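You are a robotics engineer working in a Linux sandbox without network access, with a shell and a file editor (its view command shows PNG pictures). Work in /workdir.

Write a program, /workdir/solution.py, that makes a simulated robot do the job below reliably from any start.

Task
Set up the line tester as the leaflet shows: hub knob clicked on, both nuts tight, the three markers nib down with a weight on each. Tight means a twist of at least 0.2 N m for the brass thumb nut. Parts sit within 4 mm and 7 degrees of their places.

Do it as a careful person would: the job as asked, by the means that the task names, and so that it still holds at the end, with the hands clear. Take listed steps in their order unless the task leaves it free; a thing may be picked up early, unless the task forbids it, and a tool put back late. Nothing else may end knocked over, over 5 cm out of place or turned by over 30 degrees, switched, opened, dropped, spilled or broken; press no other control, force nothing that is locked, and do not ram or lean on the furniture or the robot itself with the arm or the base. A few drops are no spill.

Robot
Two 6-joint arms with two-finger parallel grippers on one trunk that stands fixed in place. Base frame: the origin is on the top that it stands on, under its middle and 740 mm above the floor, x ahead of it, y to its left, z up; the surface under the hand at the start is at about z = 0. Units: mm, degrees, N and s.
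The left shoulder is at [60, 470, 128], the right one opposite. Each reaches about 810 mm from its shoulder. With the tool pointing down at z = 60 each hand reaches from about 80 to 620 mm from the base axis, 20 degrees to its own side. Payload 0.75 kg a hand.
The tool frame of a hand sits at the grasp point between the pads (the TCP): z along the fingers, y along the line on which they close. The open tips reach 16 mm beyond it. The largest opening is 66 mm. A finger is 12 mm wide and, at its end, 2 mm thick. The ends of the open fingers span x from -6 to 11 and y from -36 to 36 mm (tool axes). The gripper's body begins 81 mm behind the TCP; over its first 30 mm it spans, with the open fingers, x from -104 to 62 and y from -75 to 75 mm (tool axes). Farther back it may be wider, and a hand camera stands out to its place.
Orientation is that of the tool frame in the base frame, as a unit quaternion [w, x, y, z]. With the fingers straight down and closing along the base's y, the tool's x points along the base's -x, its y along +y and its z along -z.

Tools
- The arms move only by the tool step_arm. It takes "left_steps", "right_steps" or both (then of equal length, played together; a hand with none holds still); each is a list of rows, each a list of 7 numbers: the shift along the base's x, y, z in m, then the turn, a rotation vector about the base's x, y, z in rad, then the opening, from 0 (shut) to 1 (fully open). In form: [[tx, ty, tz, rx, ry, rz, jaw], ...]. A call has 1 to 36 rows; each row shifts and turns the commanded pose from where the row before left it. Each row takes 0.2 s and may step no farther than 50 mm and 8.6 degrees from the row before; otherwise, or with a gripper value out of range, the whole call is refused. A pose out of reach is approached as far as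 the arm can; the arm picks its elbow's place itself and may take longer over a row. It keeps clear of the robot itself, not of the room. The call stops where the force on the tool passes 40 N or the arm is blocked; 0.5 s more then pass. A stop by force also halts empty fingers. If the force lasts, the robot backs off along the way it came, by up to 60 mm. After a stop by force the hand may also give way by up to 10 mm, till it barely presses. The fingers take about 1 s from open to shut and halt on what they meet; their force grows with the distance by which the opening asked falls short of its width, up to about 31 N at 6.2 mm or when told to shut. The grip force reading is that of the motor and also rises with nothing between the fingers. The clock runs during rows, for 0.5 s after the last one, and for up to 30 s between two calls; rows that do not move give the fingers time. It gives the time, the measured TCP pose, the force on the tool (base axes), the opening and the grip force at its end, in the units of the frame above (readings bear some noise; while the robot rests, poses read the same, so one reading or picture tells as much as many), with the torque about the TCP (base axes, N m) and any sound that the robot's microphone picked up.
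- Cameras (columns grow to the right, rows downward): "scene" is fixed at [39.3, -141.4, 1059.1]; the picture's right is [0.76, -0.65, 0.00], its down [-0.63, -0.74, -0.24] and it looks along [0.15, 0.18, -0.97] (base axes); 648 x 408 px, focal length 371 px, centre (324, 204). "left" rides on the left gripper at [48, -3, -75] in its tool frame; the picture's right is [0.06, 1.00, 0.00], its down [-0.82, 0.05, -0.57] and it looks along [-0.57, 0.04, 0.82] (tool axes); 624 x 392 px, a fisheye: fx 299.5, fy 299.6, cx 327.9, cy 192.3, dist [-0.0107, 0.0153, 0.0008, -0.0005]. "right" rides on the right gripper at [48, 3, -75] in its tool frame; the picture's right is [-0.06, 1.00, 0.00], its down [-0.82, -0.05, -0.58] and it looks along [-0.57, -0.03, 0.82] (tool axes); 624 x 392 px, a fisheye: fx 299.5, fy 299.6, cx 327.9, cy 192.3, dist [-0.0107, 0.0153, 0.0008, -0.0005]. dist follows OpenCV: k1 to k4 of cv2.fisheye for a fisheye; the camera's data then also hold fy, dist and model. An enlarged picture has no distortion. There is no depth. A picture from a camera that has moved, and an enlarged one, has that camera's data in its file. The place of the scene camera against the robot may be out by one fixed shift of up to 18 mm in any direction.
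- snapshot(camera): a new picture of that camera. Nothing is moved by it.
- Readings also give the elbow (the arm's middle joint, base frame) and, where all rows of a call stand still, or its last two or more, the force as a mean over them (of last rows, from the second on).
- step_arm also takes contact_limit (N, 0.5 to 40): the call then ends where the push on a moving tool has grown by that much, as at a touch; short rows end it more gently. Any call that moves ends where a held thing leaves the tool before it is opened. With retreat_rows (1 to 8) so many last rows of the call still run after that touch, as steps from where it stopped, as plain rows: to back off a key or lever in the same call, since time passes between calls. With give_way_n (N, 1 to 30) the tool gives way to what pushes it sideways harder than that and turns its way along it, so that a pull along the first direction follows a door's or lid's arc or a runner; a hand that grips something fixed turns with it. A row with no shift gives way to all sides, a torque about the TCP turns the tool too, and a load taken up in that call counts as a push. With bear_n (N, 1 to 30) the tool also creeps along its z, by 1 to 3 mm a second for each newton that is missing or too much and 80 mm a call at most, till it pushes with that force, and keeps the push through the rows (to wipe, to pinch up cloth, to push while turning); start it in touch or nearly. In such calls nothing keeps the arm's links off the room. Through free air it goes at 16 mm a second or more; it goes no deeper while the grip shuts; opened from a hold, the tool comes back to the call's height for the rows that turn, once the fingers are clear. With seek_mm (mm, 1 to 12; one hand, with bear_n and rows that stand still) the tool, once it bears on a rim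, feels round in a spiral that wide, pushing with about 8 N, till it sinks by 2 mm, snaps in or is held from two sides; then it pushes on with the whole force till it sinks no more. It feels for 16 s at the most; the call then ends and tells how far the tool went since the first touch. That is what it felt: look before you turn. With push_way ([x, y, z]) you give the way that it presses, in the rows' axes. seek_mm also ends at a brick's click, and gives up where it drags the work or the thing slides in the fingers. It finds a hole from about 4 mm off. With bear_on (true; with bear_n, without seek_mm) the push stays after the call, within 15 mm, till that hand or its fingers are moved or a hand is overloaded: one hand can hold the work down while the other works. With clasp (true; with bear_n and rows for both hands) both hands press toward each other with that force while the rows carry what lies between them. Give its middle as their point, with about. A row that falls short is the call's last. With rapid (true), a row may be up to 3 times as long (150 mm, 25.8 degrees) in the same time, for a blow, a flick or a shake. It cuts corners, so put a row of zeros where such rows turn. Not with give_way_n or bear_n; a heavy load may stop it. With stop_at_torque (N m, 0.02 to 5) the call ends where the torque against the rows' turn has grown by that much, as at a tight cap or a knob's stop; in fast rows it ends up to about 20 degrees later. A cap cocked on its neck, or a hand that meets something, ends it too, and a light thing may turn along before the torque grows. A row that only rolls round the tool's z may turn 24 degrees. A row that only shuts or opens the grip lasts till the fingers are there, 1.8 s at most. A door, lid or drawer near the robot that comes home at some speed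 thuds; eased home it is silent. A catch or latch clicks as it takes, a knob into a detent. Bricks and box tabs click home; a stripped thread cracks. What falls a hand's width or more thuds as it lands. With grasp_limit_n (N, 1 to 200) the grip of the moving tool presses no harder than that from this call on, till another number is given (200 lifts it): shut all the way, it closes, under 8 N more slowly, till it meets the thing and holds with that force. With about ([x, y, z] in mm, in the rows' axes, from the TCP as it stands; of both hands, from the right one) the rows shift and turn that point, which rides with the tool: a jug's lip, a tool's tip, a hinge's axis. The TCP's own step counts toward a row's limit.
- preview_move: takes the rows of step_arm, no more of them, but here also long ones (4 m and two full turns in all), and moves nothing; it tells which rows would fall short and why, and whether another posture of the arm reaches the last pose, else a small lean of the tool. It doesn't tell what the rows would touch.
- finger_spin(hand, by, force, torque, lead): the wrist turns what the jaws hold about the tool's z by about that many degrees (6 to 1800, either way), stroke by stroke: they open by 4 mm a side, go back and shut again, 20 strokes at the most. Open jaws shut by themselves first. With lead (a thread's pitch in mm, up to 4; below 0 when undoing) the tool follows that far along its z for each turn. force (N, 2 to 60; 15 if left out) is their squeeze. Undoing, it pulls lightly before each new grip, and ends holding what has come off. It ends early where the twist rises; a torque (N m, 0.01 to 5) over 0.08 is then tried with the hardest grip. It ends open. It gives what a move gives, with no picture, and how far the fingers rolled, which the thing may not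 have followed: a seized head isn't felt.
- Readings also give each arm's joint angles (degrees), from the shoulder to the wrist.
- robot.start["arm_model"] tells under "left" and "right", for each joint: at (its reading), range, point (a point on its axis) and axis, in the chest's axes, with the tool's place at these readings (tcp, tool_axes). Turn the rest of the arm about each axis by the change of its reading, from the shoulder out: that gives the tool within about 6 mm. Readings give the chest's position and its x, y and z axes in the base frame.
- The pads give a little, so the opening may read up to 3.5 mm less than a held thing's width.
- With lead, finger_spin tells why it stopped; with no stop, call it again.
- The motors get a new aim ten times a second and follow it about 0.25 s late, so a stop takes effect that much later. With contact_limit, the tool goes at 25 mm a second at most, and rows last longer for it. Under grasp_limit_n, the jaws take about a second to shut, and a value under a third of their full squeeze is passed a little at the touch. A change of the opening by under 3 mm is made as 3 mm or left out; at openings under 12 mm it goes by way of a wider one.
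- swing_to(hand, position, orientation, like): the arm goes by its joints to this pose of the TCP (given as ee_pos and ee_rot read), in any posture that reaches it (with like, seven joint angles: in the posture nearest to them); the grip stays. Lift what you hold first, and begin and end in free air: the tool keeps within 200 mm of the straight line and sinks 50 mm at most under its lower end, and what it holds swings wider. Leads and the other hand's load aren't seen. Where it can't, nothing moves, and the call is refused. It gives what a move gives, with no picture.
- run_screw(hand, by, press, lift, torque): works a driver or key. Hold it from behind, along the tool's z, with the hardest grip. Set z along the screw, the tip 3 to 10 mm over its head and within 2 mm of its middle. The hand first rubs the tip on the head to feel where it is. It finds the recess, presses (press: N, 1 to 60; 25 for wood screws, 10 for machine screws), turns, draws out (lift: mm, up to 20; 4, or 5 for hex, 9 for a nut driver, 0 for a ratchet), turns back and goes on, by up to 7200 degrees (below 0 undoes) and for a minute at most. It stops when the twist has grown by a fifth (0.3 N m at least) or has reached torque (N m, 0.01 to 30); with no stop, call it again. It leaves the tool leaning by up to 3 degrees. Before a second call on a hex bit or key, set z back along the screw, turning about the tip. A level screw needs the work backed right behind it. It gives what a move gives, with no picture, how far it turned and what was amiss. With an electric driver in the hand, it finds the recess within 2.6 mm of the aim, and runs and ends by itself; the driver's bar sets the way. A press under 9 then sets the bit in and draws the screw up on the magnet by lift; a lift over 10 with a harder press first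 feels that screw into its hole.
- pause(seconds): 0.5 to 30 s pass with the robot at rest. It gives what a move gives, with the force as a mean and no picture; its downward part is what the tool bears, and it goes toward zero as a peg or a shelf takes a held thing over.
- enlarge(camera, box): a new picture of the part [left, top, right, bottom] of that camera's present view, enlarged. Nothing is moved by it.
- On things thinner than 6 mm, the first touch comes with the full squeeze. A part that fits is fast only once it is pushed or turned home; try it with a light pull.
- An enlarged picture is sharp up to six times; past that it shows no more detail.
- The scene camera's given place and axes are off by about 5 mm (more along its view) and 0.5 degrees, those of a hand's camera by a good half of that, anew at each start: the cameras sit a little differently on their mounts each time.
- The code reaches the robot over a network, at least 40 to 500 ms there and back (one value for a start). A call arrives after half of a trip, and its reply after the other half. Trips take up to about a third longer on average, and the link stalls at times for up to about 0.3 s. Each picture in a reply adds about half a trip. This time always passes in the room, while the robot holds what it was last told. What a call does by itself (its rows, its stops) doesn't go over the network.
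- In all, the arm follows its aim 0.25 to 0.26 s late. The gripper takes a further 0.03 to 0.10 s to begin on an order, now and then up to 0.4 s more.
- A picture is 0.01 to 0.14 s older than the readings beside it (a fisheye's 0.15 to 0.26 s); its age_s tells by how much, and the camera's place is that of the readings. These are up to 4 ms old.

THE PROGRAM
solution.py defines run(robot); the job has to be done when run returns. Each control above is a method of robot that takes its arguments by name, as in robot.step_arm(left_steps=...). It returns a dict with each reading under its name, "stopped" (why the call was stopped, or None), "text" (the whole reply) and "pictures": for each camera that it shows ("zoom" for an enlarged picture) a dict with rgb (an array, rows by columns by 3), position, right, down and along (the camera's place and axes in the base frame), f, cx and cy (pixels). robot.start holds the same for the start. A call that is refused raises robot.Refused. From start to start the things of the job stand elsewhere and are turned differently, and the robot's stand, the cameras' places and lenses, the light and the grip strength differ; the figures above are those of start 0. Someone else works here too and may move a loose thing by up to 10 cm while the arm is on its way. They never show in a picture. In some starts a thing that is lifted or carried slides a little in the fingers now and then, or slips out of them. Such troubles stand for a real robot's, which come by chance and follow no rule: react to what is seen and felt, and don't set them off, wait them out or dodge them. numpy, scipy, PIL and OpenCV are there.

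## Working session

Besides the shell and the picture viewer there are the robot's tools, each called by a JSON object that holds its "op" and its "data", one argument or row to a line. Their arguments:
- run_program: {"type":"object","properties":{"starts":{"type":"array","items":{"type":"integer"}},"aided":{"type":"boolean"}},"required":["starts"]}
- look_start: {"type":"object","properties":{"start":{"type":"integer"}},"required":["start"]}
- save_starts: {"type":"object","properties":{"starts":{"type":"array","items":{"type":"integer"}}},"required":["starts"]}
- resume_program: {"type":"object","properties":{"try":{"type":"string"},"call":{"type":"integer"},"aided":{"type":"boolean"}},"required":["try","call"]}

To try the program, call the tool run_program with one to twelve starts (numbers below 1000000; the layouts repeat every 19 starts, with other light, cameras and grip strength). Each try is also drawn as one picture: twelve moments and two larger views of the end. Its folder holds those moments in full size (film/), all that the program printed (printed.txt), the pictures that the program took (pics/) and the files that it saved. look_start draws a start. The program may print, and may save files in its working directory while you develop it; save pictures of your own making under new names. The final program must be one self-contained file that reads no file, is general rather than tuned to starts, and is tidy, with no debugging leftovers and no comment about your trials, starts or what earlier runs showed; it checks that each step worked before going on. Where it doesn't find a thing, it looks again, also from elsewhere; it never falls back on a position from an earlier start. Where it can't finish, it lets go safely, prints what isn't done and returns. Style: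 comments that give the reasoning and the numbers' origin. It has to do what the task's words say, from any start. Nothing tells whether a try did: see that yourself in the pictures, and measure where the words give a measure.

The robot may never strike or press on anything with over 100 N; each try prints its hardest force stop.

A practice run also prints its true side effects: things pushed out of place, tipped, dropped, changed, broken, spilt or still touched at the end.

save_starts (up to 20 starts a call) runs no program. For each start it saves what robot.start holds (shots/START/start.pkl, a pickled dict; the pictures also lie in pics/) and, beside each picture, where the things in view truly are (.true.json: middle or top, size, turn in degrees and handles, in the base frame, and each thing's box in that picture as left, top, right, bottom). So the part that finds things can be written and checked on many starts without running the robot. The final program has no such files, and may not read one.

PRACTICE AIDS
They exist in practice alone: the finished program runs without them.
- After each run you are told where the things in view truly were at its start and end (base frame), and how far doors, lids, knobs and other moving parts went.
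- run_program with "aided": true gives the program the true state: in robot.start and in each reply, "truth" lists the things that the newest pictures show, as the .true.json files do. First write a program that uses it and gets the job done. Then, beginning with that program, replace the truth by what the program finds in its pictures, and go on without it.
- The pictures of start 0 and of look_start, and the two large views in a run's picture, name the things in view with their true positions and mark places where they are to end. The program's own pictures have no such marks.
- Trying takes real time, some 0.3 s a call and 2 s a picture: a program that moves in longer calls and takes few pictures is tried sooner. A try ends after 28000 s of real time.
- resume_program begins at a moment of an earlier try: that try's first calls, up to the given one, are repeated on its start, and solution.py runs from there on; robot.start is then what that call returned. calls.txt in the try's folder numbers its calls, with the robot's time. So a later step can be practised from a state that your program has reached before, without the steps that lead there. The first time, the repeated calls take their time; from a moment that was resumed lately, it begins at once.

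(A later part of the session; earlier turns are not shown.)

```bash
cd /workdir && cat src/48_search.py src/60_plan.py src/80_run.py
```

```text
# ---------------------------------------------------------------------------
# Finding parts: every kind is tried in every stance on every 3 mm of the bench, in all pictures
# at once; the best places are then fitted.
# ---------------------------------------------------------------------------

CELL = 3


@functools.lru_cache(None)
def outlines(kind):
    """48 edge points and tangents all round a part, seen from 0, 10, ... 180 degrees off its axis."""
    table = np.zeros((19, 2, 48, 3))
    for k in range(19):
        axes = ry(k * 10 * DEG * (kind is not BRIDGE))
        points, tangents = kind.edges(kind.middle + 500 * axes[:, 2], 0.003)
        down, right, _ = ((points - kind.middle) @ axes).T
        order = np.argsort(np.arctan2(down + right, down - right))
        boldness = np.cumsum(np.linalg.norm(tangents[order], axis=1))
        pick = order[np.searchsorted(boldness, (np.arange(48) + 0.5) / 48 * boldness[-1])]
        table[k] = points[pick] - kind.middle, tangents[pick]
    return table


def resting(kind, tilt, heading, point=(0, 0, 0)):
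    """The pose of a part that rests with its middle over a point of a level surface."""
    T = pose(axes=rz(heading) @ ry(tilt)) @ pose(-kind.middle)
    return pose(point - apply(T, kind.corners)[:, 2].min() * Z) @ T


def stance_scores(view, parts, cells, shown):
    """How well each of the parts, moved from the origin to each cell, fits the picture's edges."""
    scale = view.f / np.median((cells[shown] - view.eye) @ view.T[:3, 2])
    maps = edge_maps(view, max(2, 0.8 * CELL * scale))
    # Print and folds have edges everywhere, so only what stands out from its surroundings counts.
    maps -= cv2.GaussianBlur(maps.mean(0), (0, 0), 8 * scale)
    maps = np.pad(maps * 100, ((0, 0), (250, 250), (250, 250))).astype(np.int8)
    strides = np.array([1, maps.shape[2]])
    own, centres = np.array([part.T[:3, :3].T for part in parts]), np.array([part.centre for part in parts])
    tables = np.array([outlines(part.kind) for part in parts])
    turned = np.array([part.kind is not BRIDGE for part in parts])[:, None, None]
    scores = np.zeros((*shown.shape, len(parts)), np.float32)
    for i, j in itertools.product(range(0, shown.shape[0], 12), range(0, shown.shape[1], 12)):
        tile = np.s_[i:i + 12, j:j + 12]  # within these 36 mm a part looks the same
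        spots = cells[tile][shown[tile]]
        if len(spots):
            middle = spots.mean(0)
            sight = unit(view.eye - middle - centres)
            across = unit(np.cross(own[:, 2], sight))
            axes = np.where(turned, np.stack([np.cross(across, own[:, 2]), across, own[:, 2]], 1), own)
            off_axis = np.round(np.arccos((sight * own[:, 2]).sum(1)) / (10 * DEG)).astype(int)
            edges = tables[np.arange(len(parts)), off_axis] @ axes[:, None]
            pixels, normals = view.normals(edges[:, 0] + centres[:, None] + middle, edges[:, 1])
            offsets = np.round(pixels - view.project(middle + centres)[:, None]).astype(int) @ strides
            offsets += direction(normals) * maps[0].size
            starts = (np.round(view.project(spots[:, None] + centres)).astype(int) + 250) @ strides
            sides = maps.take(offsets.T[:, None] + starts, mode='clip').reshape(4, 12, *starts.shape).sum(1, np.int16)
            # The roots favour a part that shows on all four sides over one long edge that fits well.
            scores[tile][shown[tile]] = np.sqrt(np.maximum(sides, 0)).mean(0) ** 2 / 1200
    return scores


def likely_parts(views, parts, cells, shown, apart):
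    """The best few places for each kind and tilt among parts, each with the views that show it."""
    scores = sum(stance_scores(view, parts, cells, mask) for view, mask in zip(views, shown) if mask.any())
    scores /= np.sum(shown, axis=0)[..., None] + 0.5
    groups = [(part.kind, round(part.T[2, 2], 2)) for part in parts]
    for group in dict.fromkeys(groups):
        index = np.flatnonzero([each == group for each in groups])
        best = scores[..., index].max(2)
        peaks = np.argwhere((best == ndimage.maximum_filter(best, 2 * apart // CELL + 1)) & (best > 0.1))
        left = 1 + 3 * group[0].count
        for i, j in sorted(peaks, key=lambda peak: -best[tuple(peak)])[:60]:
            seen_in = [view for view, mask in zip(views, shown) if mask[i, j]]
            part = parts[index[scores[i, j, index].argmax()]]
            part = part.at(pose(cells[i, j]) @ part.T)
            if has_colour(part, seen_in):
                yield part, seen_in
                left -= 1
            if not left:
                break


def end_for_end(part):
    return part.at(part.T @ twist(np.r_[0, 0, 0, np.pi * (Z if part.kind is BRIDGE else X)], part.middle))


def look_alikes(part):
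    """The turns of a part that have much the same outline: a lying weight's is nearly a square."""
    count = 1 if abs(part.T[2, 2]) > 0.3 and part.kind is not BRIDGE else 4 if part.kind in (WEIGHT, KNOB, BUSH) else 2
    return [part.at(twist(np.r_[0, 0, 0, 2 * np.pi * k / count * Z], part.centre) @ part.T) for k in range(count)]


def has_colour(part, views):
    corners = part.solids[0].hulls[0]
    points = apply(part.T, 0.7 * corners + 0.3 * corners.mean(0))
    return 2 * sum(view.colour(points) == part.colour for view in views) >= len(views)


def fit_part(part, views, others, moves, blur):
    """Moves a part onto its edges in the pictures. Its outline changes as it turns, hence twice."""
    for width in (blur, min(blur, 2)):
        sights = [(view, *visible_edges(view, [part], others, spacing=5, margin=0.7)) for view in views]
        fit = Fit(sights, moves, part.centre, width, 0.4 * (len(views) > 1))
        part.T = fit.motion @ part.T
    return fit


def refit(part, view, others, moves):
    """Fits a part in one close-up: from where it is believed to be, else from the best of many starts."""
    believed, about = part.T, part.centre
    points, tangents = visible_edges(view, [part], others, spacing=12)
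    fits = [(0, fit_part(part, [view], others, moves, 3), part.T)]
    if fits[0][1].share < 0.8 and len(points):
        # Half of the starts only shift the part, since that is the likelier error.
        amounts = np.random.default_rng(0).normal(size=(3000, len(moves)))
        amounts[::2, 3:] = 0
        motions, surprise = amounts @ moves, 0.004 * (amounts ** 2).sum(1)
        moved = points + motions[:, None, :3] + np.cross(motions[:, None, 3:], points - about)
        scores = edge_scores(view, edge_maps(view, 4), view.project(moved), view.normals(points, tangents)[1])
        for k in np.argsort(surprise - np.average(scores, 1, np.linalg.norm(tangents, axis=1)))[:4]:
            part.T = twist(motions[k], about) @ believed
            fits.append((0.02 + surprise[k], fit_part(part, [view], others, moves, 3), part.T))
    _, fit, part.T = max(fits, key=lambda entry: entry[1].share - entry[0])
    return fit


def leeway(part, mm):
    """How a resting part may differ from where it is believed to be."""
    axis = part.T[:3, 2]
    if abs(axis[2]) < 0.05:
        turns = [8 * Z, 0.5 * np.cross(axis, Z)]
    elif abs(axis[2]) < 0.997:
        turns = [*(7 * part.T[:3, :2].T)]
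    else:
        turns = [*(part.T[:3, :2].T * (1.5 if part.kind in MARKERS.values() else 0.2))]
    return freedom([mm * X, mm * Y, 1.3 * Z], np.array(turns + [2 * Z] * (part.kind is BRIDGE)) * DEG)

# ---------------------------------------------------------------------------
# Planning: which hand takes a part, how, and where it is set down in between.
# ---------------------------------------------------------------------------

SPARE = 10  # the jaws open this much wider than a part: five times the hand's error on each side
# The card is wider than the jaws, so it is pinched 7 mm inside its rim. The jaws come on at one
# opening, and let it down onto the turntable at another, the widest that clears the turntable.
CARD_GRIP, CARD_TAKE, CARD_LEAVE = 73, 22, 40


@functools.lru_cache(None)
def holds(kind):
    """Poses of a part in the tool's frame: its axis crosses the pads, at every 10 degrees."""
    spins = (90, -90) if kind is BRIDGE else (0,)
    return [pose(PAD * (Z if kind is NUT and not pitch else 1), ry((180 + pitch) * DEG) @ rz(spin * DEG)) @ shift(z=-grip)
            for pitch in range(0, 360, 10) for grip in kind.grips for spin in spins]


def rim_grip(side, pitch=0):
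    """The tool's pose on the card's rim, pointing at its middle, with the camera on one side."""
    return pose((-CARD_GRIP, 0, 1), ry((90 + pitch) * DEG) @ rz(side * 90 * DEG)) @ pose(-PAD)


def backward(tool):
    """The level direction in which a slanting tool is drawn back."""
    return -unit(tool[:3, 2] * [1, 1, 0])


class Planner:
    def __init__(self, bench):
        self.bench = bench

    def reach(self, hand, tools, near, slack=0):
        """The cost of keeping near the joints' stops along these poses, and their postures."""
        postures = []
        for tool in tools:
            near = hand.calibration.joints_for(tool, near, 1)
            postures.append(near)
            if hand.kinematics.room(near) < 3 - slack:
                return np.inf, None
        room = min(map(hand.kinematics.room, postures))
        return 4 * np.exp(-room / 6) + 0.1 * (abs(near[3]) + abs(near[5])), postures

    def squeeze(self, hand, q, offsets, opening, obstacles, slack):
        """The cost of coming near to things, with the hand in a posture and shifted from there."""
        points, room = hand.skin(q, opening)
        gaps = self.bench.gaps(np.vstack([points + offset for offset in offsets]), np.tile(room, len(offsets)), obstacles)
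        return 3 * np.exp(-gaps / 2.5).sum() if gaps.min() > 0.4 - slack else np.inf

    def roomiest(self, hand, options, *setting):
        """The cost and tool pose of the best option: (cost so far, posture, tool pose, offsets on its way in)."""
        best = np.inf, None
        for cost, q, tool, offsets in sorted(options, key=lambda option: option[0]):
            if cost + 0.4 < best[0] and cost + self.squeeze(hand, q, offsets[:1], *setting) < best[0]:
                cost += self.squeeze(hand, q, offsets, *setting)
                best = min(best, (cost, tool), key=lambda entry: entry[0])
        return best

    def station(self, hand, part, T, hold, rise, slack=0):
        """The best turn about a part's axis from which to hold it at T: the cost and the tool's pose.

        slack (mm, and degrees at the joints) is given up once the part is held, since no hold is quite as planned.
        """
        options = []
        for spin in range(0, 1 if part.kind is BRIDGE else 360, 15):
            tool = T @ pose(axes=rz(spin * DEG)) @ inv(hold)
            if tool[2, 2] < 0.04 * slack - 0.42 and abs(tool[2, 1]) < 0.3:
                cost, postures = self.reach(hand, (tool, shift(z=rise) @ tool), hand.REST, slack)
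                # A steep tool is steadier, and a camera that looks down sees more of the board.
                cost += 2.5 * (1 + tool[2, 2]) + 3 * abs(tool[2, 1]) + 1 + (tool @ hand.mount)[2, 2]
                if postures:
                    options.append((cost, postures[0], tool, np.outer((0, 14, 30), Z)))
        obstacles = self.bench.things(part) + self.bench.furniture + [part.at(T)]
        return self.roomiest(hand, options, part.width + SPARE, obstacles, slack)

    def card_station(self, hand, T, grips, opening, left_out, slack=0):
        """The best side from which to hold the card at T, in one of these grips."""
        options = []
        for heading, (rank, grip) in itertools.product(range(0, 360, 6), enumerate(grips)):
            tool = T @ pose(axes=rz(heading * DEG)) @ grip
            back = backward(tool)
            offsets = [-3 * Z, 15 * back, 30 * back, 25 * Z]
            cost, postures = self.reach(hand, (tool, pose(30 * back) @ tool, shift(z=70) @ tool), hand.LEVEL, slack)
            if postures:
                options.append((cost + 1.2 * rank, postures[0], tool, offsets))
        obstacles = [body for body in self.bench.things() + self.bench.furniture if body not in left_out]
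        return self.roomiest(hand, options, opening, obstacles, slack)

    def card_place(self, hand, seat, hold, left_out, slack=0):
        """The fingers' rail reaches 75 mm under the card, so the card goes on tilted, far rim first."""
        grips = [pose((0, 0, 80 * np.sin(tilt * DEG)), ry(tilt * DEG)) @ inv(hold) for tilt in (10.5, 12, 13.5, 15)]
        return self.card_station(hand, seat, grips, CARD_LEAVE, left_out, slack)

    def card_leg(self, card, seat, left_out=()):
        """Cost, hand, hold and the tool's pose at the pick."""
        legs = []
        for hand, side in itertools.product(self.bench.hands, (-1, 1)):
            grips, hold = [rim_grip(side, pitch) for pitch in (14, 24, 28, 32, 36)], inv(rim_grip(side))
            cost, tool = self.card_station(hand, card.T, grips, CARD_TAKE, [card, *left_out])
            if tool is not None:
                legs.append((cost + self.card_place(hand, seat, hold, [card, *left_out])[0], hand, hold, tool))
        return min(legs, key=lambda leg: leg[0], default=(np.inf,))

    def stations(self, part, T, rise, only=None):
        """For each hand and hold with which a part can be had at T, the cost and the tool's pose."""
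        keys = only or itertools.product(self.bench.hands, range(len(holds(part.kind))))
        found = {(hand, k): self.station(hand, part, T, holds(part.kind)[k], rise) for hand, k in keys}
        return {key: entry for key, entry in found.items() if entry[1] is not None}

    def free_spots(self, part, wishes):
        """For each wished point, a level and roomy place near it."""
        bench = self.bench
        spots = apply(bench.frame, list(itertools.product(range(-240, 130, 12), range(-432, 433, 12), [0])))
        rim = circle(part.size + 10, 0, 8)[0]
        around = np.array([bench.heights(spots + step, bench.landmarks + bench.holders[:len(HOLDERS)]) for step in rim])
        spots = (spots + around[0][:, None] * Z)[(np.ptp(around, axis=0) < 1) & (around[0] < BOARD_TOP + 1)]
        room = np.min([body.distance(spots + 15 * Z) for body in bench.things(part)[2:] + bench.furniture[1:]], axis=0)
        spots, room = spots[room > part.size + 10], np.minimum(room[room > part.size + 10], 55 + part.size)
        best = {np.argmax(room - 0.2 * np.linalg.norm(spots - wish, axis=1)) for wish in wishes if len(spots)}
        return spots[list(best)]

    def free_places(self, part, lying):
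        """Poses in which a part could be set down, near where it is or where both arms reach."""
        stances = [(0, 0)] * (part.kind not in MARKERS.values()) + [(90, heading) for heading in range(0, 360, 45)] * lying
        wishes = [part.centre, *(np.array([260, y, 0]) for y in (0, -110, 110))]
        return [resting(part.kind, tilt * DEG, heading * DEG, spot)
                for spot in self.free_spots(part, wishes) for tilt, heading in stances]

    def first_leg(self, part, seat, rise):
        """Cost, hand, hold, the tool's pose at the pick, and the part's next place on its way to the seat.

        A part that neither hand can take there in one hold is set down on the way, standing or
        lying, and taken anew: that passes it to the other hand, or turns it over.
        """
        toppled = bool(part.T[2, 2] < 0.5)
        starts = [part.T] + [end_for_end(part).T] * (part.kind in (RING, SLEEVE) and toppled)
        only = [(hand, 0) for hand in self.bench.hands] if part.kind is NUT else None  # spun about the tool's z
        picks = [self.stations(part, T, self.bench.rise(part)) for T in starts]
        onward = [(0, seat, self.stations(part, seat, rise, only))]

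        def best_leg(*places):
            legs = [(4 + rest + cost + there[key][0], key[0], holds(part.kind)[key[1]], tool, T)
                    for stations in places for rest, T, there in onward
                    for key, (cost, tool) in stations.items() if key in there]
            return min(legs, key=lambda leg: leg[0], default=(np.inf,))

        if best_leg(*picks)[0] > 10 + min((cost for stations in picks for cost, _ in stations.values()), default=np.inf):
            stops = [(T, self.stations(part, T, 35)) for T in self.free_places(part, toppled)]
            for _ in range(2):
                onward = onward[:1] + [(best_leg(stations)[0], T, stations) for T, stations in stops]
        return best_leg(*picks)
# ---------------------------------------------------------------------------
# The job.
# ---------------------------------------------------------------------------

ATTEMPTS = 3


class Step:
    """One line of the leaflet: a kind of part, its seat, the height at which it meets what takes it, and that."""

    def __init__(self, kind, y, z, mouth, host=None):
        self.kind, self.y, self.z, self.depth, self.host, self.part = kind, y, z, mouth - z, host, None
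        self.short = {KNOB: 3, NUT: THREAD}.get(kind, 0)  # by so much it stays off its seat till pressed or turned


def sits(part, seat, short=0):
    """Whether a part is on its seat, or up to so much short of it. The task allows 4 mm and 7 degrees."""
    miss = (part.T - seat)[:3, 3]
    return length(miss - np.clip(miss[2], 0, short) * Z) < 3.5 and angle(part.T[:3, 2], Z) < 5 * DEG


class Job:
    def __init__(self, robot):
        self.robot = robot
        self.bench = Bench(robot)
        self.fitter = Fitter(self.bench)
        self.steps = []

    def begin(self):
        bench = self.bench
        for hand in bench.hands:
            bench.rest(hand)
        view = View(self.robot.snapshot(camera='scene')['pictures']['scene'])
        view.screens = [body for hand in bench.hands for body in (hand.body(), *hand.links())]
        bench.find_tester(view)
        bench.survey()
        self.steps = self.leaflet()

    def leaflet(self):
        colours = max(itertools.permutations(MARKERS), key=lambda order: sum(self.bench.dots[pair] for pair in zip(HOLES, order)))
        turntable, bridge = Step(TURNTABLE, 0, 29, SPINDLE_TOP), Step(BRIDGE, 0, 79, POST_TOP)
        bushes = [Step(BUSH, y, 79, 91, bridge) for y in HOLES]
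        markers = [Step(MARKERS[colour], bush.y, 39, 107, bush) for colour, bush in zip(colours, bushes)]
        return [Step(RING, 0, PLATE_TOP, SPINDLE_TOP), turntable, Step(CARD, 0, 37, 59, turntable),
                Step(KNOB, 0, 39, 59, turntable), *(Step(SLEEVE, y, PLATE_TOP, POST_TOP) for y in POSTS), bridge,
                *(Step(NUT, y, 91, POST_TOP) for y in POSTS), *bushes, *markers,
                *(Step(WEIGHT, marker.y, 166, 177, marker) for marker in markers)]

    def seat(self, step):
        """Where a step's part belongs: upright, on the axis of its host as that was last seen."""
        seat = self.bench.frame @ shift(0, step.y, step.z)
        if step.host:
            host = step.host
            seat[:2, 3] = apply(host.part.T, (0, step.y - host.y, step.z + step.depth - host.z))[:2]
        return seat

    def fetch(self, part, seat, rise):
        """Gets a part into a hand that can put it on its seat, by way of other places if need be."""
        fitter = self.fitter
        if part.kind is CARD:
            cost, *leg = fitter.planner.card_leg(part, seat)
            if cost == np.inf:
                raise Trouble('no way to take the card')
            fitter.pick_card(leg[0], part, *leg[1:])
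            return leg[0]
        for _ in range(6):
            cost, *leg = fitter.planner.first_leg(part, seat, rise)
            if cost == np.inf:
                break
            hand, hold, tool, place = leg
            part.T = tool @ hold
            fitter.pick(hand, part, tool)
            if place is seat:
                return hand
            fitter.put(hand, place)
            fitter.let_go(hand)
        raise Trouble(f'no way to take the {part.name}')

    def mount(self, step):
        fitter, seat = self.fitter, self.seat(step)
        loose = [part for part in self.bench.parts if part.kind is step.kind and not part.mounted]
        if not loose:
            raise Trouble(f'no {step.kind.name} is to be seen')
        part = min(loose, key=lambda part: length(part.centre - seat[:3, 3]))
        if not sits(part, seat, step.short):
            hand = self.fetch(part, seat, step.depth + 20)
            if step.kind is CARD:
                fitter.put_card(hand, seat)
            else:
                fitter.put(hand, seat @ shift(z=step.short), step.depth - step.short, step.host and step.host.part)
                if step.kind is NUT:
                    fitter.tighten(hand, seat, THREAD)
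                fitter.let_go(hand)
        elif step.kind is NUT:
            hand, tool = fitter.best_hand(part, holds(NUT)[0])
            fitter.grip(hand, part, tool)
            fitter.tighten(hand, seat, (part.T - seat)[2, 3])
            fitter.let_go(hand)
        if step.kind is KNOB:
            fitter.press_home(part)
        if not sits(part, seat):
            raise Trouble(f'the {part.name} does not sit in its place')
        step.part, part.mounted, part.T = part, True, shift(z=(seat - part.T)[2, 3]) @ part.T

    def recover(self, step):
        """Frees the hands, and finds out anew how things stand."""
        bench, seat = self.bench, self.seat(step)
        for hand in sorted(bench.hands, key=lambda hand: -hand.T[2, 3]):
            self.fitter.free(hand)
        # A part that was let go or let fall over its seat may well be on it.
        part = step.kind.at(seat)
        there = [other for other in bench.parts if other.kind is step.kind and not other.mounted
                 and length((other.centre - part.centre)[:2]) < 40]
        if there:
            bench.parts.remove(there[0])
            if bench.confirm(part, np.arange(0, step.short + 1, 3)):
                return bench.parts.append(part)
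        bench.survey()

    def see_through(self, step):
        for attempt in range(ATTEMPTS):
            try:
                if attempt:
                    self.recover(step)
                if not step.part:
                    self.mount(step)
                return True
            except Trouble as trouble:
                print(f'{step.kind.name}: {trouble}')
        return False
```

```bash
cd /workdir && cat src/50_bench.py
```

```text
# ---------------------------------------------------------------------------
# The bench: what stands where, and the ways of the hands over it.
# ---------------------------------------------------------------------------

class Bench:
    def __init__(self, robot):
        self.robot = robot
        self.hands = [Hand(robot, side) for side in ('right', 'left')]
        self.lens = Lens(robot.start['pictures']['scene'])
        self.frame = None  # the tester's pose
        self.landmarks, self.holders, self.parts = [], [], []
        self.dots = collections.Counter()  # how often each hole's dot was seen in each colour
        self.chance = np.random.default_rng(0)  # so that a second search looks from other places
        # The top itself, the mast over the base frame's origin, and the arms' feet.
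        self.furniture = [Body([Box((-300, -900, -200), (900, 900, 0))]), Body([Drum(52, 0, 60), Drum(35, 60, 700)])]
        self.furniture += [Body([Drum(108, 0, 25), Drum(70, 25, 150)], pose(hand.kinematics.shoulder * [1, 1, 0]))
                           for hand in self.hands]

    def things(self, but=None):
        return [body for body in self.landmarks + self.holders + self.parts if body is not but]

    def other(self, hand):
        return self.hands[hand is self.hands[0]]

    def gaps(self, points, room, obstacles):
        """The least distance from the points to each obstacle that is within 30 mm or so."""
        gaps = [30.0]
        for body in obstacles:
            near = np.linalg.norm(points - body.centre, axis=1) < body.size + room + 30
            if near.any():
                gaps.append((body.distance(points[near]) - room[near]).min())
        return np.array(gaps)

    def clearance(self, hand, q):
        points, room = hand.skin(q, hand.width if hand.part else max(hand.jaw, hand.width))
        if hand.part:
            load = apply(hand.calibration.true_pose(q) @ hand.hold, surface(hand.part.kind))
            points, room = np.vstack([points, load]), np.r_[room, np.zeros(len(load))]
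        other = self.other(hand)
        return self.gaps(points, room, self.things(hand.part) + self.furniture + [other.body(), *other.links()]).min()

    def raised(self, hand, q, level):
        """The posture with the tool lifted to that level, and drawn in as far as reach demands."""
        T = hand.calibration.true_pose(q)
        if T[2, 3] < level:
            inward = unit((hand.kinematics.shoulder - T[:3, 3]) * [1, 1, 0])
            for pull in range(0, 200, 15):
                lifted = hand.calibration.joints_for(pose(pull * inward + (level - T[2, 3]) * Z) @ T, q, 1)
                if hand.kinematics.room(lifted) > 2:
                    return lifted
            return q - np.array([0, (level - T[2, 3]) / 400, 0, 0, 0, 0])
        return q

    def route(self, hand, goal):
        """The lowest way to a posture that keeps 20 mm from everything (less near its ends), and its shortfall."""
        ends = [(hand.calibration.true_pose(q)[:3, 3], self.clearance(hand, q)) for q in (hand.wanted, goal)]
        # Where no height is free, the arm folds up for the swing, which takes it past the mast and the leaflet.
        folded = [np.r_[q[0], (hand.REST if q[4] > 0 else hand.LEVEL)[1:]] for q in (hand.wanted, goal)]
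        detours = [(level, []) for level in (0, 110, 150, 190, 230, 270, 320, 370)]
        detours += itertools.product((0, 200, 300), (folded[:1], folded[1:], folded))
        best = None
        for level, via in detours:
            stops = [hand.wanted, self.raised(hand, hand.wanted, level), *via, self.raised(hand, goal, level), goal]
            way = [q for a, b in zip(stops, stops[1:]) for q in hand.swing(a, b)] or [goal]
            short = 0
            for q in way:
                here = hand.calibration.true_pose(q)[:3, 3]
                wanted = min(20, *(gap - 2 + 0.1 * length(here - end) for end, gap in ends))
                short = max(short, wanted - self.clearance(hand, q))
                if best and short >= best[1]:
                    break
            else:
                best = way, short
            if short == 0:
                break
        return best

    def travel(self, hand, goal):
        hand.get_in_step()
        if goal[4] * hand.wanted[4] < 0:  # rows cannot be trusted through a straight wrist
            this, that = (hand.REST, hand.LEVEL) if goal[4] < 0 else (hand.LEVEL, hand.REST)
            self.travel(hand, this)
            if not hand.swing_to(that):
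                raise Trouble(f'the {hand.side} wrist does not bend over')
        way, short = self.route(hand, goal)
        if short > 10:
            raise NoWay(f'no free way for the {hand.side} arm')
        hand.trim = hand.trim / 2
        hand.follow(way, 3)

    def rest(self, hand):
        if length(hand.wanted - hand.REST) > 0.05:
            self.travel(hand, hand.REST)

    def register(self, view, doubt):
        """Moves a view to where the board and the base plate fit it. Returns the fit."""
        given, fits = view.T, []
        points, tangents = visible_edges(view, self.landmarks, self.holders + self.parts)
        if len(points) < 25:
            return None
        about, moves = doubt
        miss = np.sqrt(sum(np.mean(np.sum((view.project(apply(twist(move, about), points))
                                           - view.project(points)) ** 2, axis=1)) for move in moves))
        starts = search_turn(view, points, tangents, min(10, 3 * miss / view.f / DEG)) if miss > 6 else []
        screens = view.screens
        for start in [np.eye(4), *starts]:
            motion = start
            for blur in (np.clip(2 * miss, 2.5, 7), 2):
                view.T, view.screens = inv(motion) @ given, [body.at(inv(motion) @ body.T) for body in screens]
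                sight = (view, *visible_edges(view, self.landmarks, self.holders + self.parts, margin=1))
                fit = Fit([sight], 3 * moves, about, blur)
                motion = motion @ fit.motion
            surprise = length(np.linalg.solve(moves.T, difference(motion @ pose(about), pose(about)))) ** 2
            fits.append((fit, motion, surprise))
        # A shadow can pass for the board's edge, so a large correction needs many edges behind it.
        fit, motion, surprise = max(fits, key=lambda entry: entry[0].hits.sum() - entry[2] / 2)
        if fit.share < 0.4 or fit.hits.sum() < 20 + surprise:
            fit, motion = None, np.eye(4)
        view.T, view.screens = inv(motion) @ given, [body.at(inv(motion) @ body.T) for body in screens]
        return fit

    def locate(self, hand):
        """Learns from the tester in a wide picture where the hand truly is. Returns whether it could."""
        view = hand.picture(AHEAD, 0.95)
        view.screens.append(self.other(hand).body())
        fit = self.register(view, (hand.T[:3, 3], hand.calibration.doubt(hand.q)))
        if fit:
            hand.calibration.learn(hand.q, view.T @ inv(hand.mount), (1 + 300 / fit.hits.sum()) * fit.spread)
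        return fit is not None

    def find_tester(self, view):
        """Tries the board and the plate in every place within reach, facing the robot within 40 degrees."""
        edges = [line_ for body in (BOARD, PLATE) for line_ in body.shapes[0].edges(None, body.size / 16)]
        points, tangents = map(np.vstack, zip(*edges))
        maps = edge_maps(view, max(3, 11 * view.f / length(view.eye - 350 * X)))
        places = np.stack(np.meshgrid(np.arange(180, 560, 7), np.arange(-300, 300, 7), [0]), -1).reshape(-1, 1, 3)
        found = []
        for yaw in np.arange(-40, 40.1, 1.25) * DEG:
            score = edge_scores(view, maps, *view.normals(places + points @ rz(yaw).T, tangents @ rz(yaw).T)).mean(1)
            found.append((score.max(), pose(places[score.argmax(), 0], rz(yaw))))
        fits = []
        for _, frame in sorted(found, key=lambda entry: -entry[0])[:5]:
            sight = (view, *visible_edges(view, [BOARD.at(frame), PLATE.at(frame)], spacing=4))
            fit = Fit([sight], freedom(np.eye(3) * 15, np.diag([0.7, 0.7, 2]) * DEG), frame[:3, 3], 3)
            moved = fit.motion @ frame
            fits.append((fit.share, pose(moved[:3, 3] * [1, 1, 0], rz(np.arctan2(moved[1, 0], moved[0, 0])))))
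        share, self.frame = max(fits, key=lambda entry: entry[0])
        self.landmarks = [BOARD.at(self.frame), PLATE.at(self.frame)]
        self.holders = [body.at(self.frame) for body in HOLDERS + KEEP_OFF]
        return share

    def vantage(self, hand, point, distance, slopes, swerve=0):
        """A posture from which the camera sees a point clear of the fingers, at the first slope that allows it."""
        toward = point - hand.kinematics.shoulder
        heading = rz(np.arctan2(toward[1], toward[0]) + swerve * DEG)
        for slope in slopes:
            eye = point - distance * (heading @ ry((90 + slope) * DEG))[:, 2]
            axes = heading @ ry((103 + slope) * DEG)
            q = hand.calibration.joints_for(pose(eye - axes @ hand.mount[:3, 3], axes), rounds=1)
            if eye[0] > 30 and hand.kinematics.room(q) > 5 and self.clearance(hand, q) > 20:
                return q
        return None

    def tour(self, hand, side, distance):
        """Seven postures that between them show one half of the bench best; the first is over the plate."""
        points = apply(self.frame, list(itertools.product(range(-280, 260, 25), range(0, side * 480, side * 25), [25])))
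        spots = [(apply(self.frame, (-130, side * 110, 0)), 0)]
        spots += itertools.product(self.chance.choice(points, 30, replace=False), (-80, 0, 80))
        options = []
        for spot, swerve in spots:
            q = self.vantage(hand, spot, distance, (80, 68, 56), swerve)
            if q is not None:
                camera = hand.calibration.true_pose(q) @ hand.mount
                local = apply(inv(camera), points)
                seen = np.all(np.abs(local[:, :2] - AHEAD[:2] * local[:, 2:]) < (0.95, 0.29) * local[:, 2:], axis=1)
                for body in self.holders:
                    seen[seen] = ~body.hides(points[seen], camera[:3, 3], 8)
                options.append((q, seen))
        # Parts mostly lie on the board or next to it. Each further view of a place is worth a third.
        worth, stops = np.where(self.landmarks[0].distance(points) < 50, 1, 0.4), []
        for k in range(min(7, len(options))):
            q, seen = max(options, key=lambda option: worth @ option[1]) if k else options[0]
            worth = np.where(seen, worth / 3, worth)
            stops.append(q)
        for k in range(1, len(stops)):
            stops[k:] = sorted(stops[k:], key=lambda q: length((q - stops[k - 1]) * [2, 2, 2, 1, 1, 1]))
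        return stops

    def scene_views(self):
        whole = View(self.robot.snapshot(camera='scene')['pictures']['scene'])
        given = whole.T
        arms = whole.screens = [body for hand in self.hands for body in (hand.body(), *hand.links())]
        if not self.register(whole, (self.frame[:3, 3], any_way(8, 0.4))):
            return []
        views = []
        for spot in itertools.product((-20,), (-330, -110, 110, 330), (0,)):
            local = apply(inv(whole.T) @ self.frame, spot)
            middle, half = whole.project(apply(self.frame, spot)), 210 * whole.f / local[2] * np.array([1.59, 1])
            box = np.clip([middle - half, middle + half], 0, whole.size)
            if np.all(box[1] - box[0] > 30):
                view = View(self.robot.enlarge(camera='scene', box=box.astype(int).ravel().tolist())['pictures']['zoom'])
                view.T, view.screens = whole.T @ inv(given) @ view.T, arms
                views.append(view)
        fit = Fit([(view, *visible_edges(view, self.landmarks, self.holders + self.parts)) for view in views],
                  any_way(4, 0.3), self.frame[:3, 3], 2.5)
        for view in views:
            view.T = inv(fit.motion) @ view.T
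        return views

    def hand_views(self, hand, postures):
        """From each posture, three pictures side by side."""
        views, hand.jaw = [], OPEN
        for q in postures:
            try:
                self.travel(hand, q)
            except NoWay:
                continue
            if hand.mount is hand.given_mount:
                hand.find_own_fingers()
            self.locate(hand)
            views += [(hand.picture(AHEAD + x * X, 0.37), hand.q) for x in (-0.66, 0, 0.66)]
        for view, q in views:  # by now the arm is better known than it was at the first pictures
            T = hand.calibration.true_pose(q, hand.calibration.lasting_state())
            view.T, view.screens = T @ hand.mount, [hand.body().at(T)]
        return [view for view, _ in views]

    def heights(self, points, bodies):
        """The top of the highest of these level bodies under each point."""
        top = np.zeros(len(points))
        for body in bodies:
            for shape in body.solids:
                z = shape.hulls[0][:, 2].max()
                over = shape.distance(apply(inv(body.T), points) * [1, 1, 0] + (z - 0.1) * Z) < 0
                top[over] = np.maximum(top[over], body.T[2, 3] + z)
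        return top

    def rise(self, part):
        """How far a part is lifted straight up, to come clear of a block or a post that holds it."""
        points = apply(part.T, surface(part.kind))
        fixed = [body for body in self.things(part) if body not in self.parts or body.mounted]
        return max(35, self.heights(points, fixed).max() - points[:, 2].min() + 20)

    def is_borne(self, part):
        """Whether a part could rest so, give or take half the board's thickness: on something, and propped up if it leans."""
        points = apply(part.T, surface(part.kind))
        if min(body.distance(points).min() for body in (self.furniture[0], self.landmarks[0], self.holders[-1])) < -4.4:
            return False
        gap = np.min([body.distance(points) for body in [self.furniture[0], *self.things(part)]], axis=0)
        return gap.min() < 4.5 and (np.ptp(points[gap < gap.min() + 3.5, 2]) > 5.5 or not 0.12 < abs(part.T[2, 2]) < 0.99)

    def fit_resting(self, part, views, mm, blur):
        fit = fit_part(part, views, self.things(part), leeway(part, mm), blur)
        if 0.98 < abs(part.T[2, 2]) < 0.9999 and part.size < 40:  # small parts lean by 20 degrees or not at all
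            upright = align(part.T[:3, 2], np.sign(part.T[2, 2]) * Z)
            part.T = twist(np.r_[0, 0, 0, rotvec(upright)], part.centre) @ part.T
            fit = fit_part(part, views, self.things(part), leeway(part, 2), 2)
        # What it rests on tells its height better than pictures from above do.
        gap = apply(part.T, part.corners)[:, 2].min() - self.heights(part.centre[None], self.landmarks)[0]
        if -7 < gap < 4.5 and part.size < 40 and not 0.12 < abs(part.T[2, 2]) < 0.99:
            part.T = shift(z=-gap) @ part.T
        return fit

    def find_parts(self, views, kinds, seldom=False, near=None):
        """What in the views may be a missing part of these kinds, the likeliest first."""
        kinds = [kind for kind in kinds if self.missing(kind)]
        if not kinds:
            return []
        middle, half = ((-20, 0), (280, 480)) if near is None else (apply(inv(self.frame), near), (36, 36))
        grid = np.stack(np.meshgrid(*(np.arange(m - h, m + h, CELL) for m, h in zip(middle, half)), indexing='ij'), -1)
        cells = apply(self.frame, np.insert(grid, 2, 0, axis=2).reshape(-1, 3))
        level = [part for part in self.parts if part.kind in FLAT]
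        tops = cells + (self.heights(cells, self.landmarks + self.holders + level)[:, None] + 14) * Z
        shown = [view.shows(tops, self.things() + self.furniture[1:], border=12) for view in views]
        for view in views:
            view.explain(self.things())
        # Pictures from the same place tell the same, so a cell counts in the one it is most central in.
        off = [np.where(mask, np.abs(view.project(tops) / view.size - 0.5).max(1), 9) for view, mask in zip(views, shown)]
        for (a, view), (b, other) in itertools.permutations(enumerate(views), 2):
            if length(view.eye - other.eye) < 20:
                shown[a] &= off[a] <= off[b]
        free = np.all([body.distance(tops) > 12 for body in self.holders[len(HOLDERS):] + self.furniture[1:]], axis=0)
        shown = [(mask & free).reshape(grid.shape[:2]) for mask in shown]
        cells[:, 2] = self.heights(cells, self.landmarks + level)
        facing = np.arctan2(self.frame[1, 0], self.frame[0, 0])
        stances = [kind.at(resting(kind, tilt * DEG, facing + 2 * np.pi * k / count, lift * Z)) for kind in kinds
                   for tilt, lift, count in [*kind.stances, *(kind.seldom if seldom else ())] for k in range(count)]
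        found = []
        for guess, seen_in in likely_parts(views, stances, cells.reshape(*grid.shape[:2], 3), shown, 9 if near is None else 3):
            for part in look_alikes(guess):
                fit = self.fit_resting(part, seen_in, 4, 2.5)
                part.evidence = fit.evidence / len(seen_in) ** 0.5
                if part.evidence > -8 and self.is_borne(part):
                    found.append(part)
        return sorted(found, key=lambda part: -part.evidence)

    def admit(self, part):
        """Adds a part to the known ones, if one of its kind is missing and its place is free."""
        points = apply(part.T, surface(part.kind))
        if self.missing(part.kind) and all(other.distance(points).min() > -3 for other in self.parts):
            self.parts.append(part)
        return part in self.parts

    def missing(self, kind):
        return kind.count - sum(part.kind is kind for part in self.parts)

    def survey(self):
        """Finds all loose parts anew, with all three cameras."""
        views = []
        for hand, side in zip(self.hands, (-1, 1)):
            self.rest(self.other(hand))
            views += self.hand_views(hand, self.tour(hand, side, 335))
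        self.rest(self.hands[1])
        views += self.scene_views()
        for view, y in itertools.product(views, HOLES):
            dot = apply(self.frame, circle(2, PLATE_TOP + 0.5, 8, (DOT_X, y))[0])
            if view.shows(dot, self.things(), 1).all():
                self.dots[y, view.colour(dot)] += 1
        self.identify(views)

    def identify(self, views):
        """Large parts first: what is found no longer distracts from the rest, hence the repeats."""
        former, inspected = [part for part in self.parts if not part.mounted], []
        self.parts = [part for part in self.parts if part.mounted]

        def weigh(suspects):
            def is_new(part):
                return all(length(part.centre - spot) > 14 for spot in inspected)
            while admitted := [part for part in suspects if is_new(part) and self.admit(part)]:
                suspects = [part for part in suspects if part not in admitted and len(inspected) < 14]
                # Chance likenesses reach an evidence of about 10; which end is which shows only from near.
                for part in admitted:
                    if part.evidence < 14 or abs(part.T[2, 2]) < 0.99:
                        inspected.append(part.centre)
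                        self.inspect(part)

        for kinds, seldom, least in ((FLAT, False, 2), (FLAT, True, 2), (SMALL, False, 6), (SMALL, False, 4)):
            weigh([part for part in self.find_parts(views, kinds, seldom) if part.evidence > least])
        for part in former:
            part.evidence = 0
        weigh(former + [kind.at(self.frame @ pose(hole)) for hole in BLOCK_HOLES for kind in MARKERS.values()])
        weigh(self.find_parts(views, SMALL, True))

    def close_views(self, part):
        """Pictures of a part from three sides, as far apart as the nearer arm can manage."""
        hand = min(self.hands, key=lambda hand: length(hand.kinematics.shoulder - part.centre))
        self.rest(self.other(hand))
        views, ways, hand.jaw = [], [], OPEN
        postures = [self.vantage(hand, part.centre, 190 + part.size, slopes, swerve)
                    for slopes in ((52, 64), (78, 90)) for swerve in range(-105, 106, 35)]
        eyes = [(q, (hand.calibration.true_pose(q) @ hand.mount)[:3, 3]) for q in postures if q is not None]
        eyes = [(q, unit(eye - part.centre)) for q, eye in eyes
                if not any(body.hides(part.centre[None], eye, 3)[0] for body in self.things(part)[1:])]
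        for _ in range(min(3, len(eyes))):
            q, way = max(eyes, key=lambda eye: min([angle(eye[1], way) for way in ways] or [abs(eye[1] @ part.T[:3, 2])]))
            ways.append(way)
            with contextlib.suppress(NoWay):
                self.travel(hand, q)
                views.append(hand.look(part.centre, 60 + part.size))
        return views

    def confirm(self, part, rises=(0,)):
        """Whether a close look shows the part within a few mm of its pose, or so much higher. Corrects the pose."""
        views, fits = self.close_views(part), []
        for view in views:
            view.explain(self.things(part))
        for guess in (part.at(shift(z=rise) @ part.T) for rise in rises):
            fits.append((fit_part(guess, views, self.things(part), any_way(2, 2), 7), guess.T))
        fit, part.T = max(fits, key=lambda entry: entry[0].evidence)
        part.evidence = fit.evidence / 3 ** 0.5
        return part.evidence > 14

    def inspect(self, part):
        """Looks closely at a doubtful part, and puts in its place what is truly there, if anything."""
        views = self.close_views(part)
        if views:
            self.parts.remove(part)
            found = self.find_parts(views, FLAT if part.kind in FLAT else SMALL, True, part.centre)
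            any(self.admit(other) for other in found if other.evidence > 14)
```

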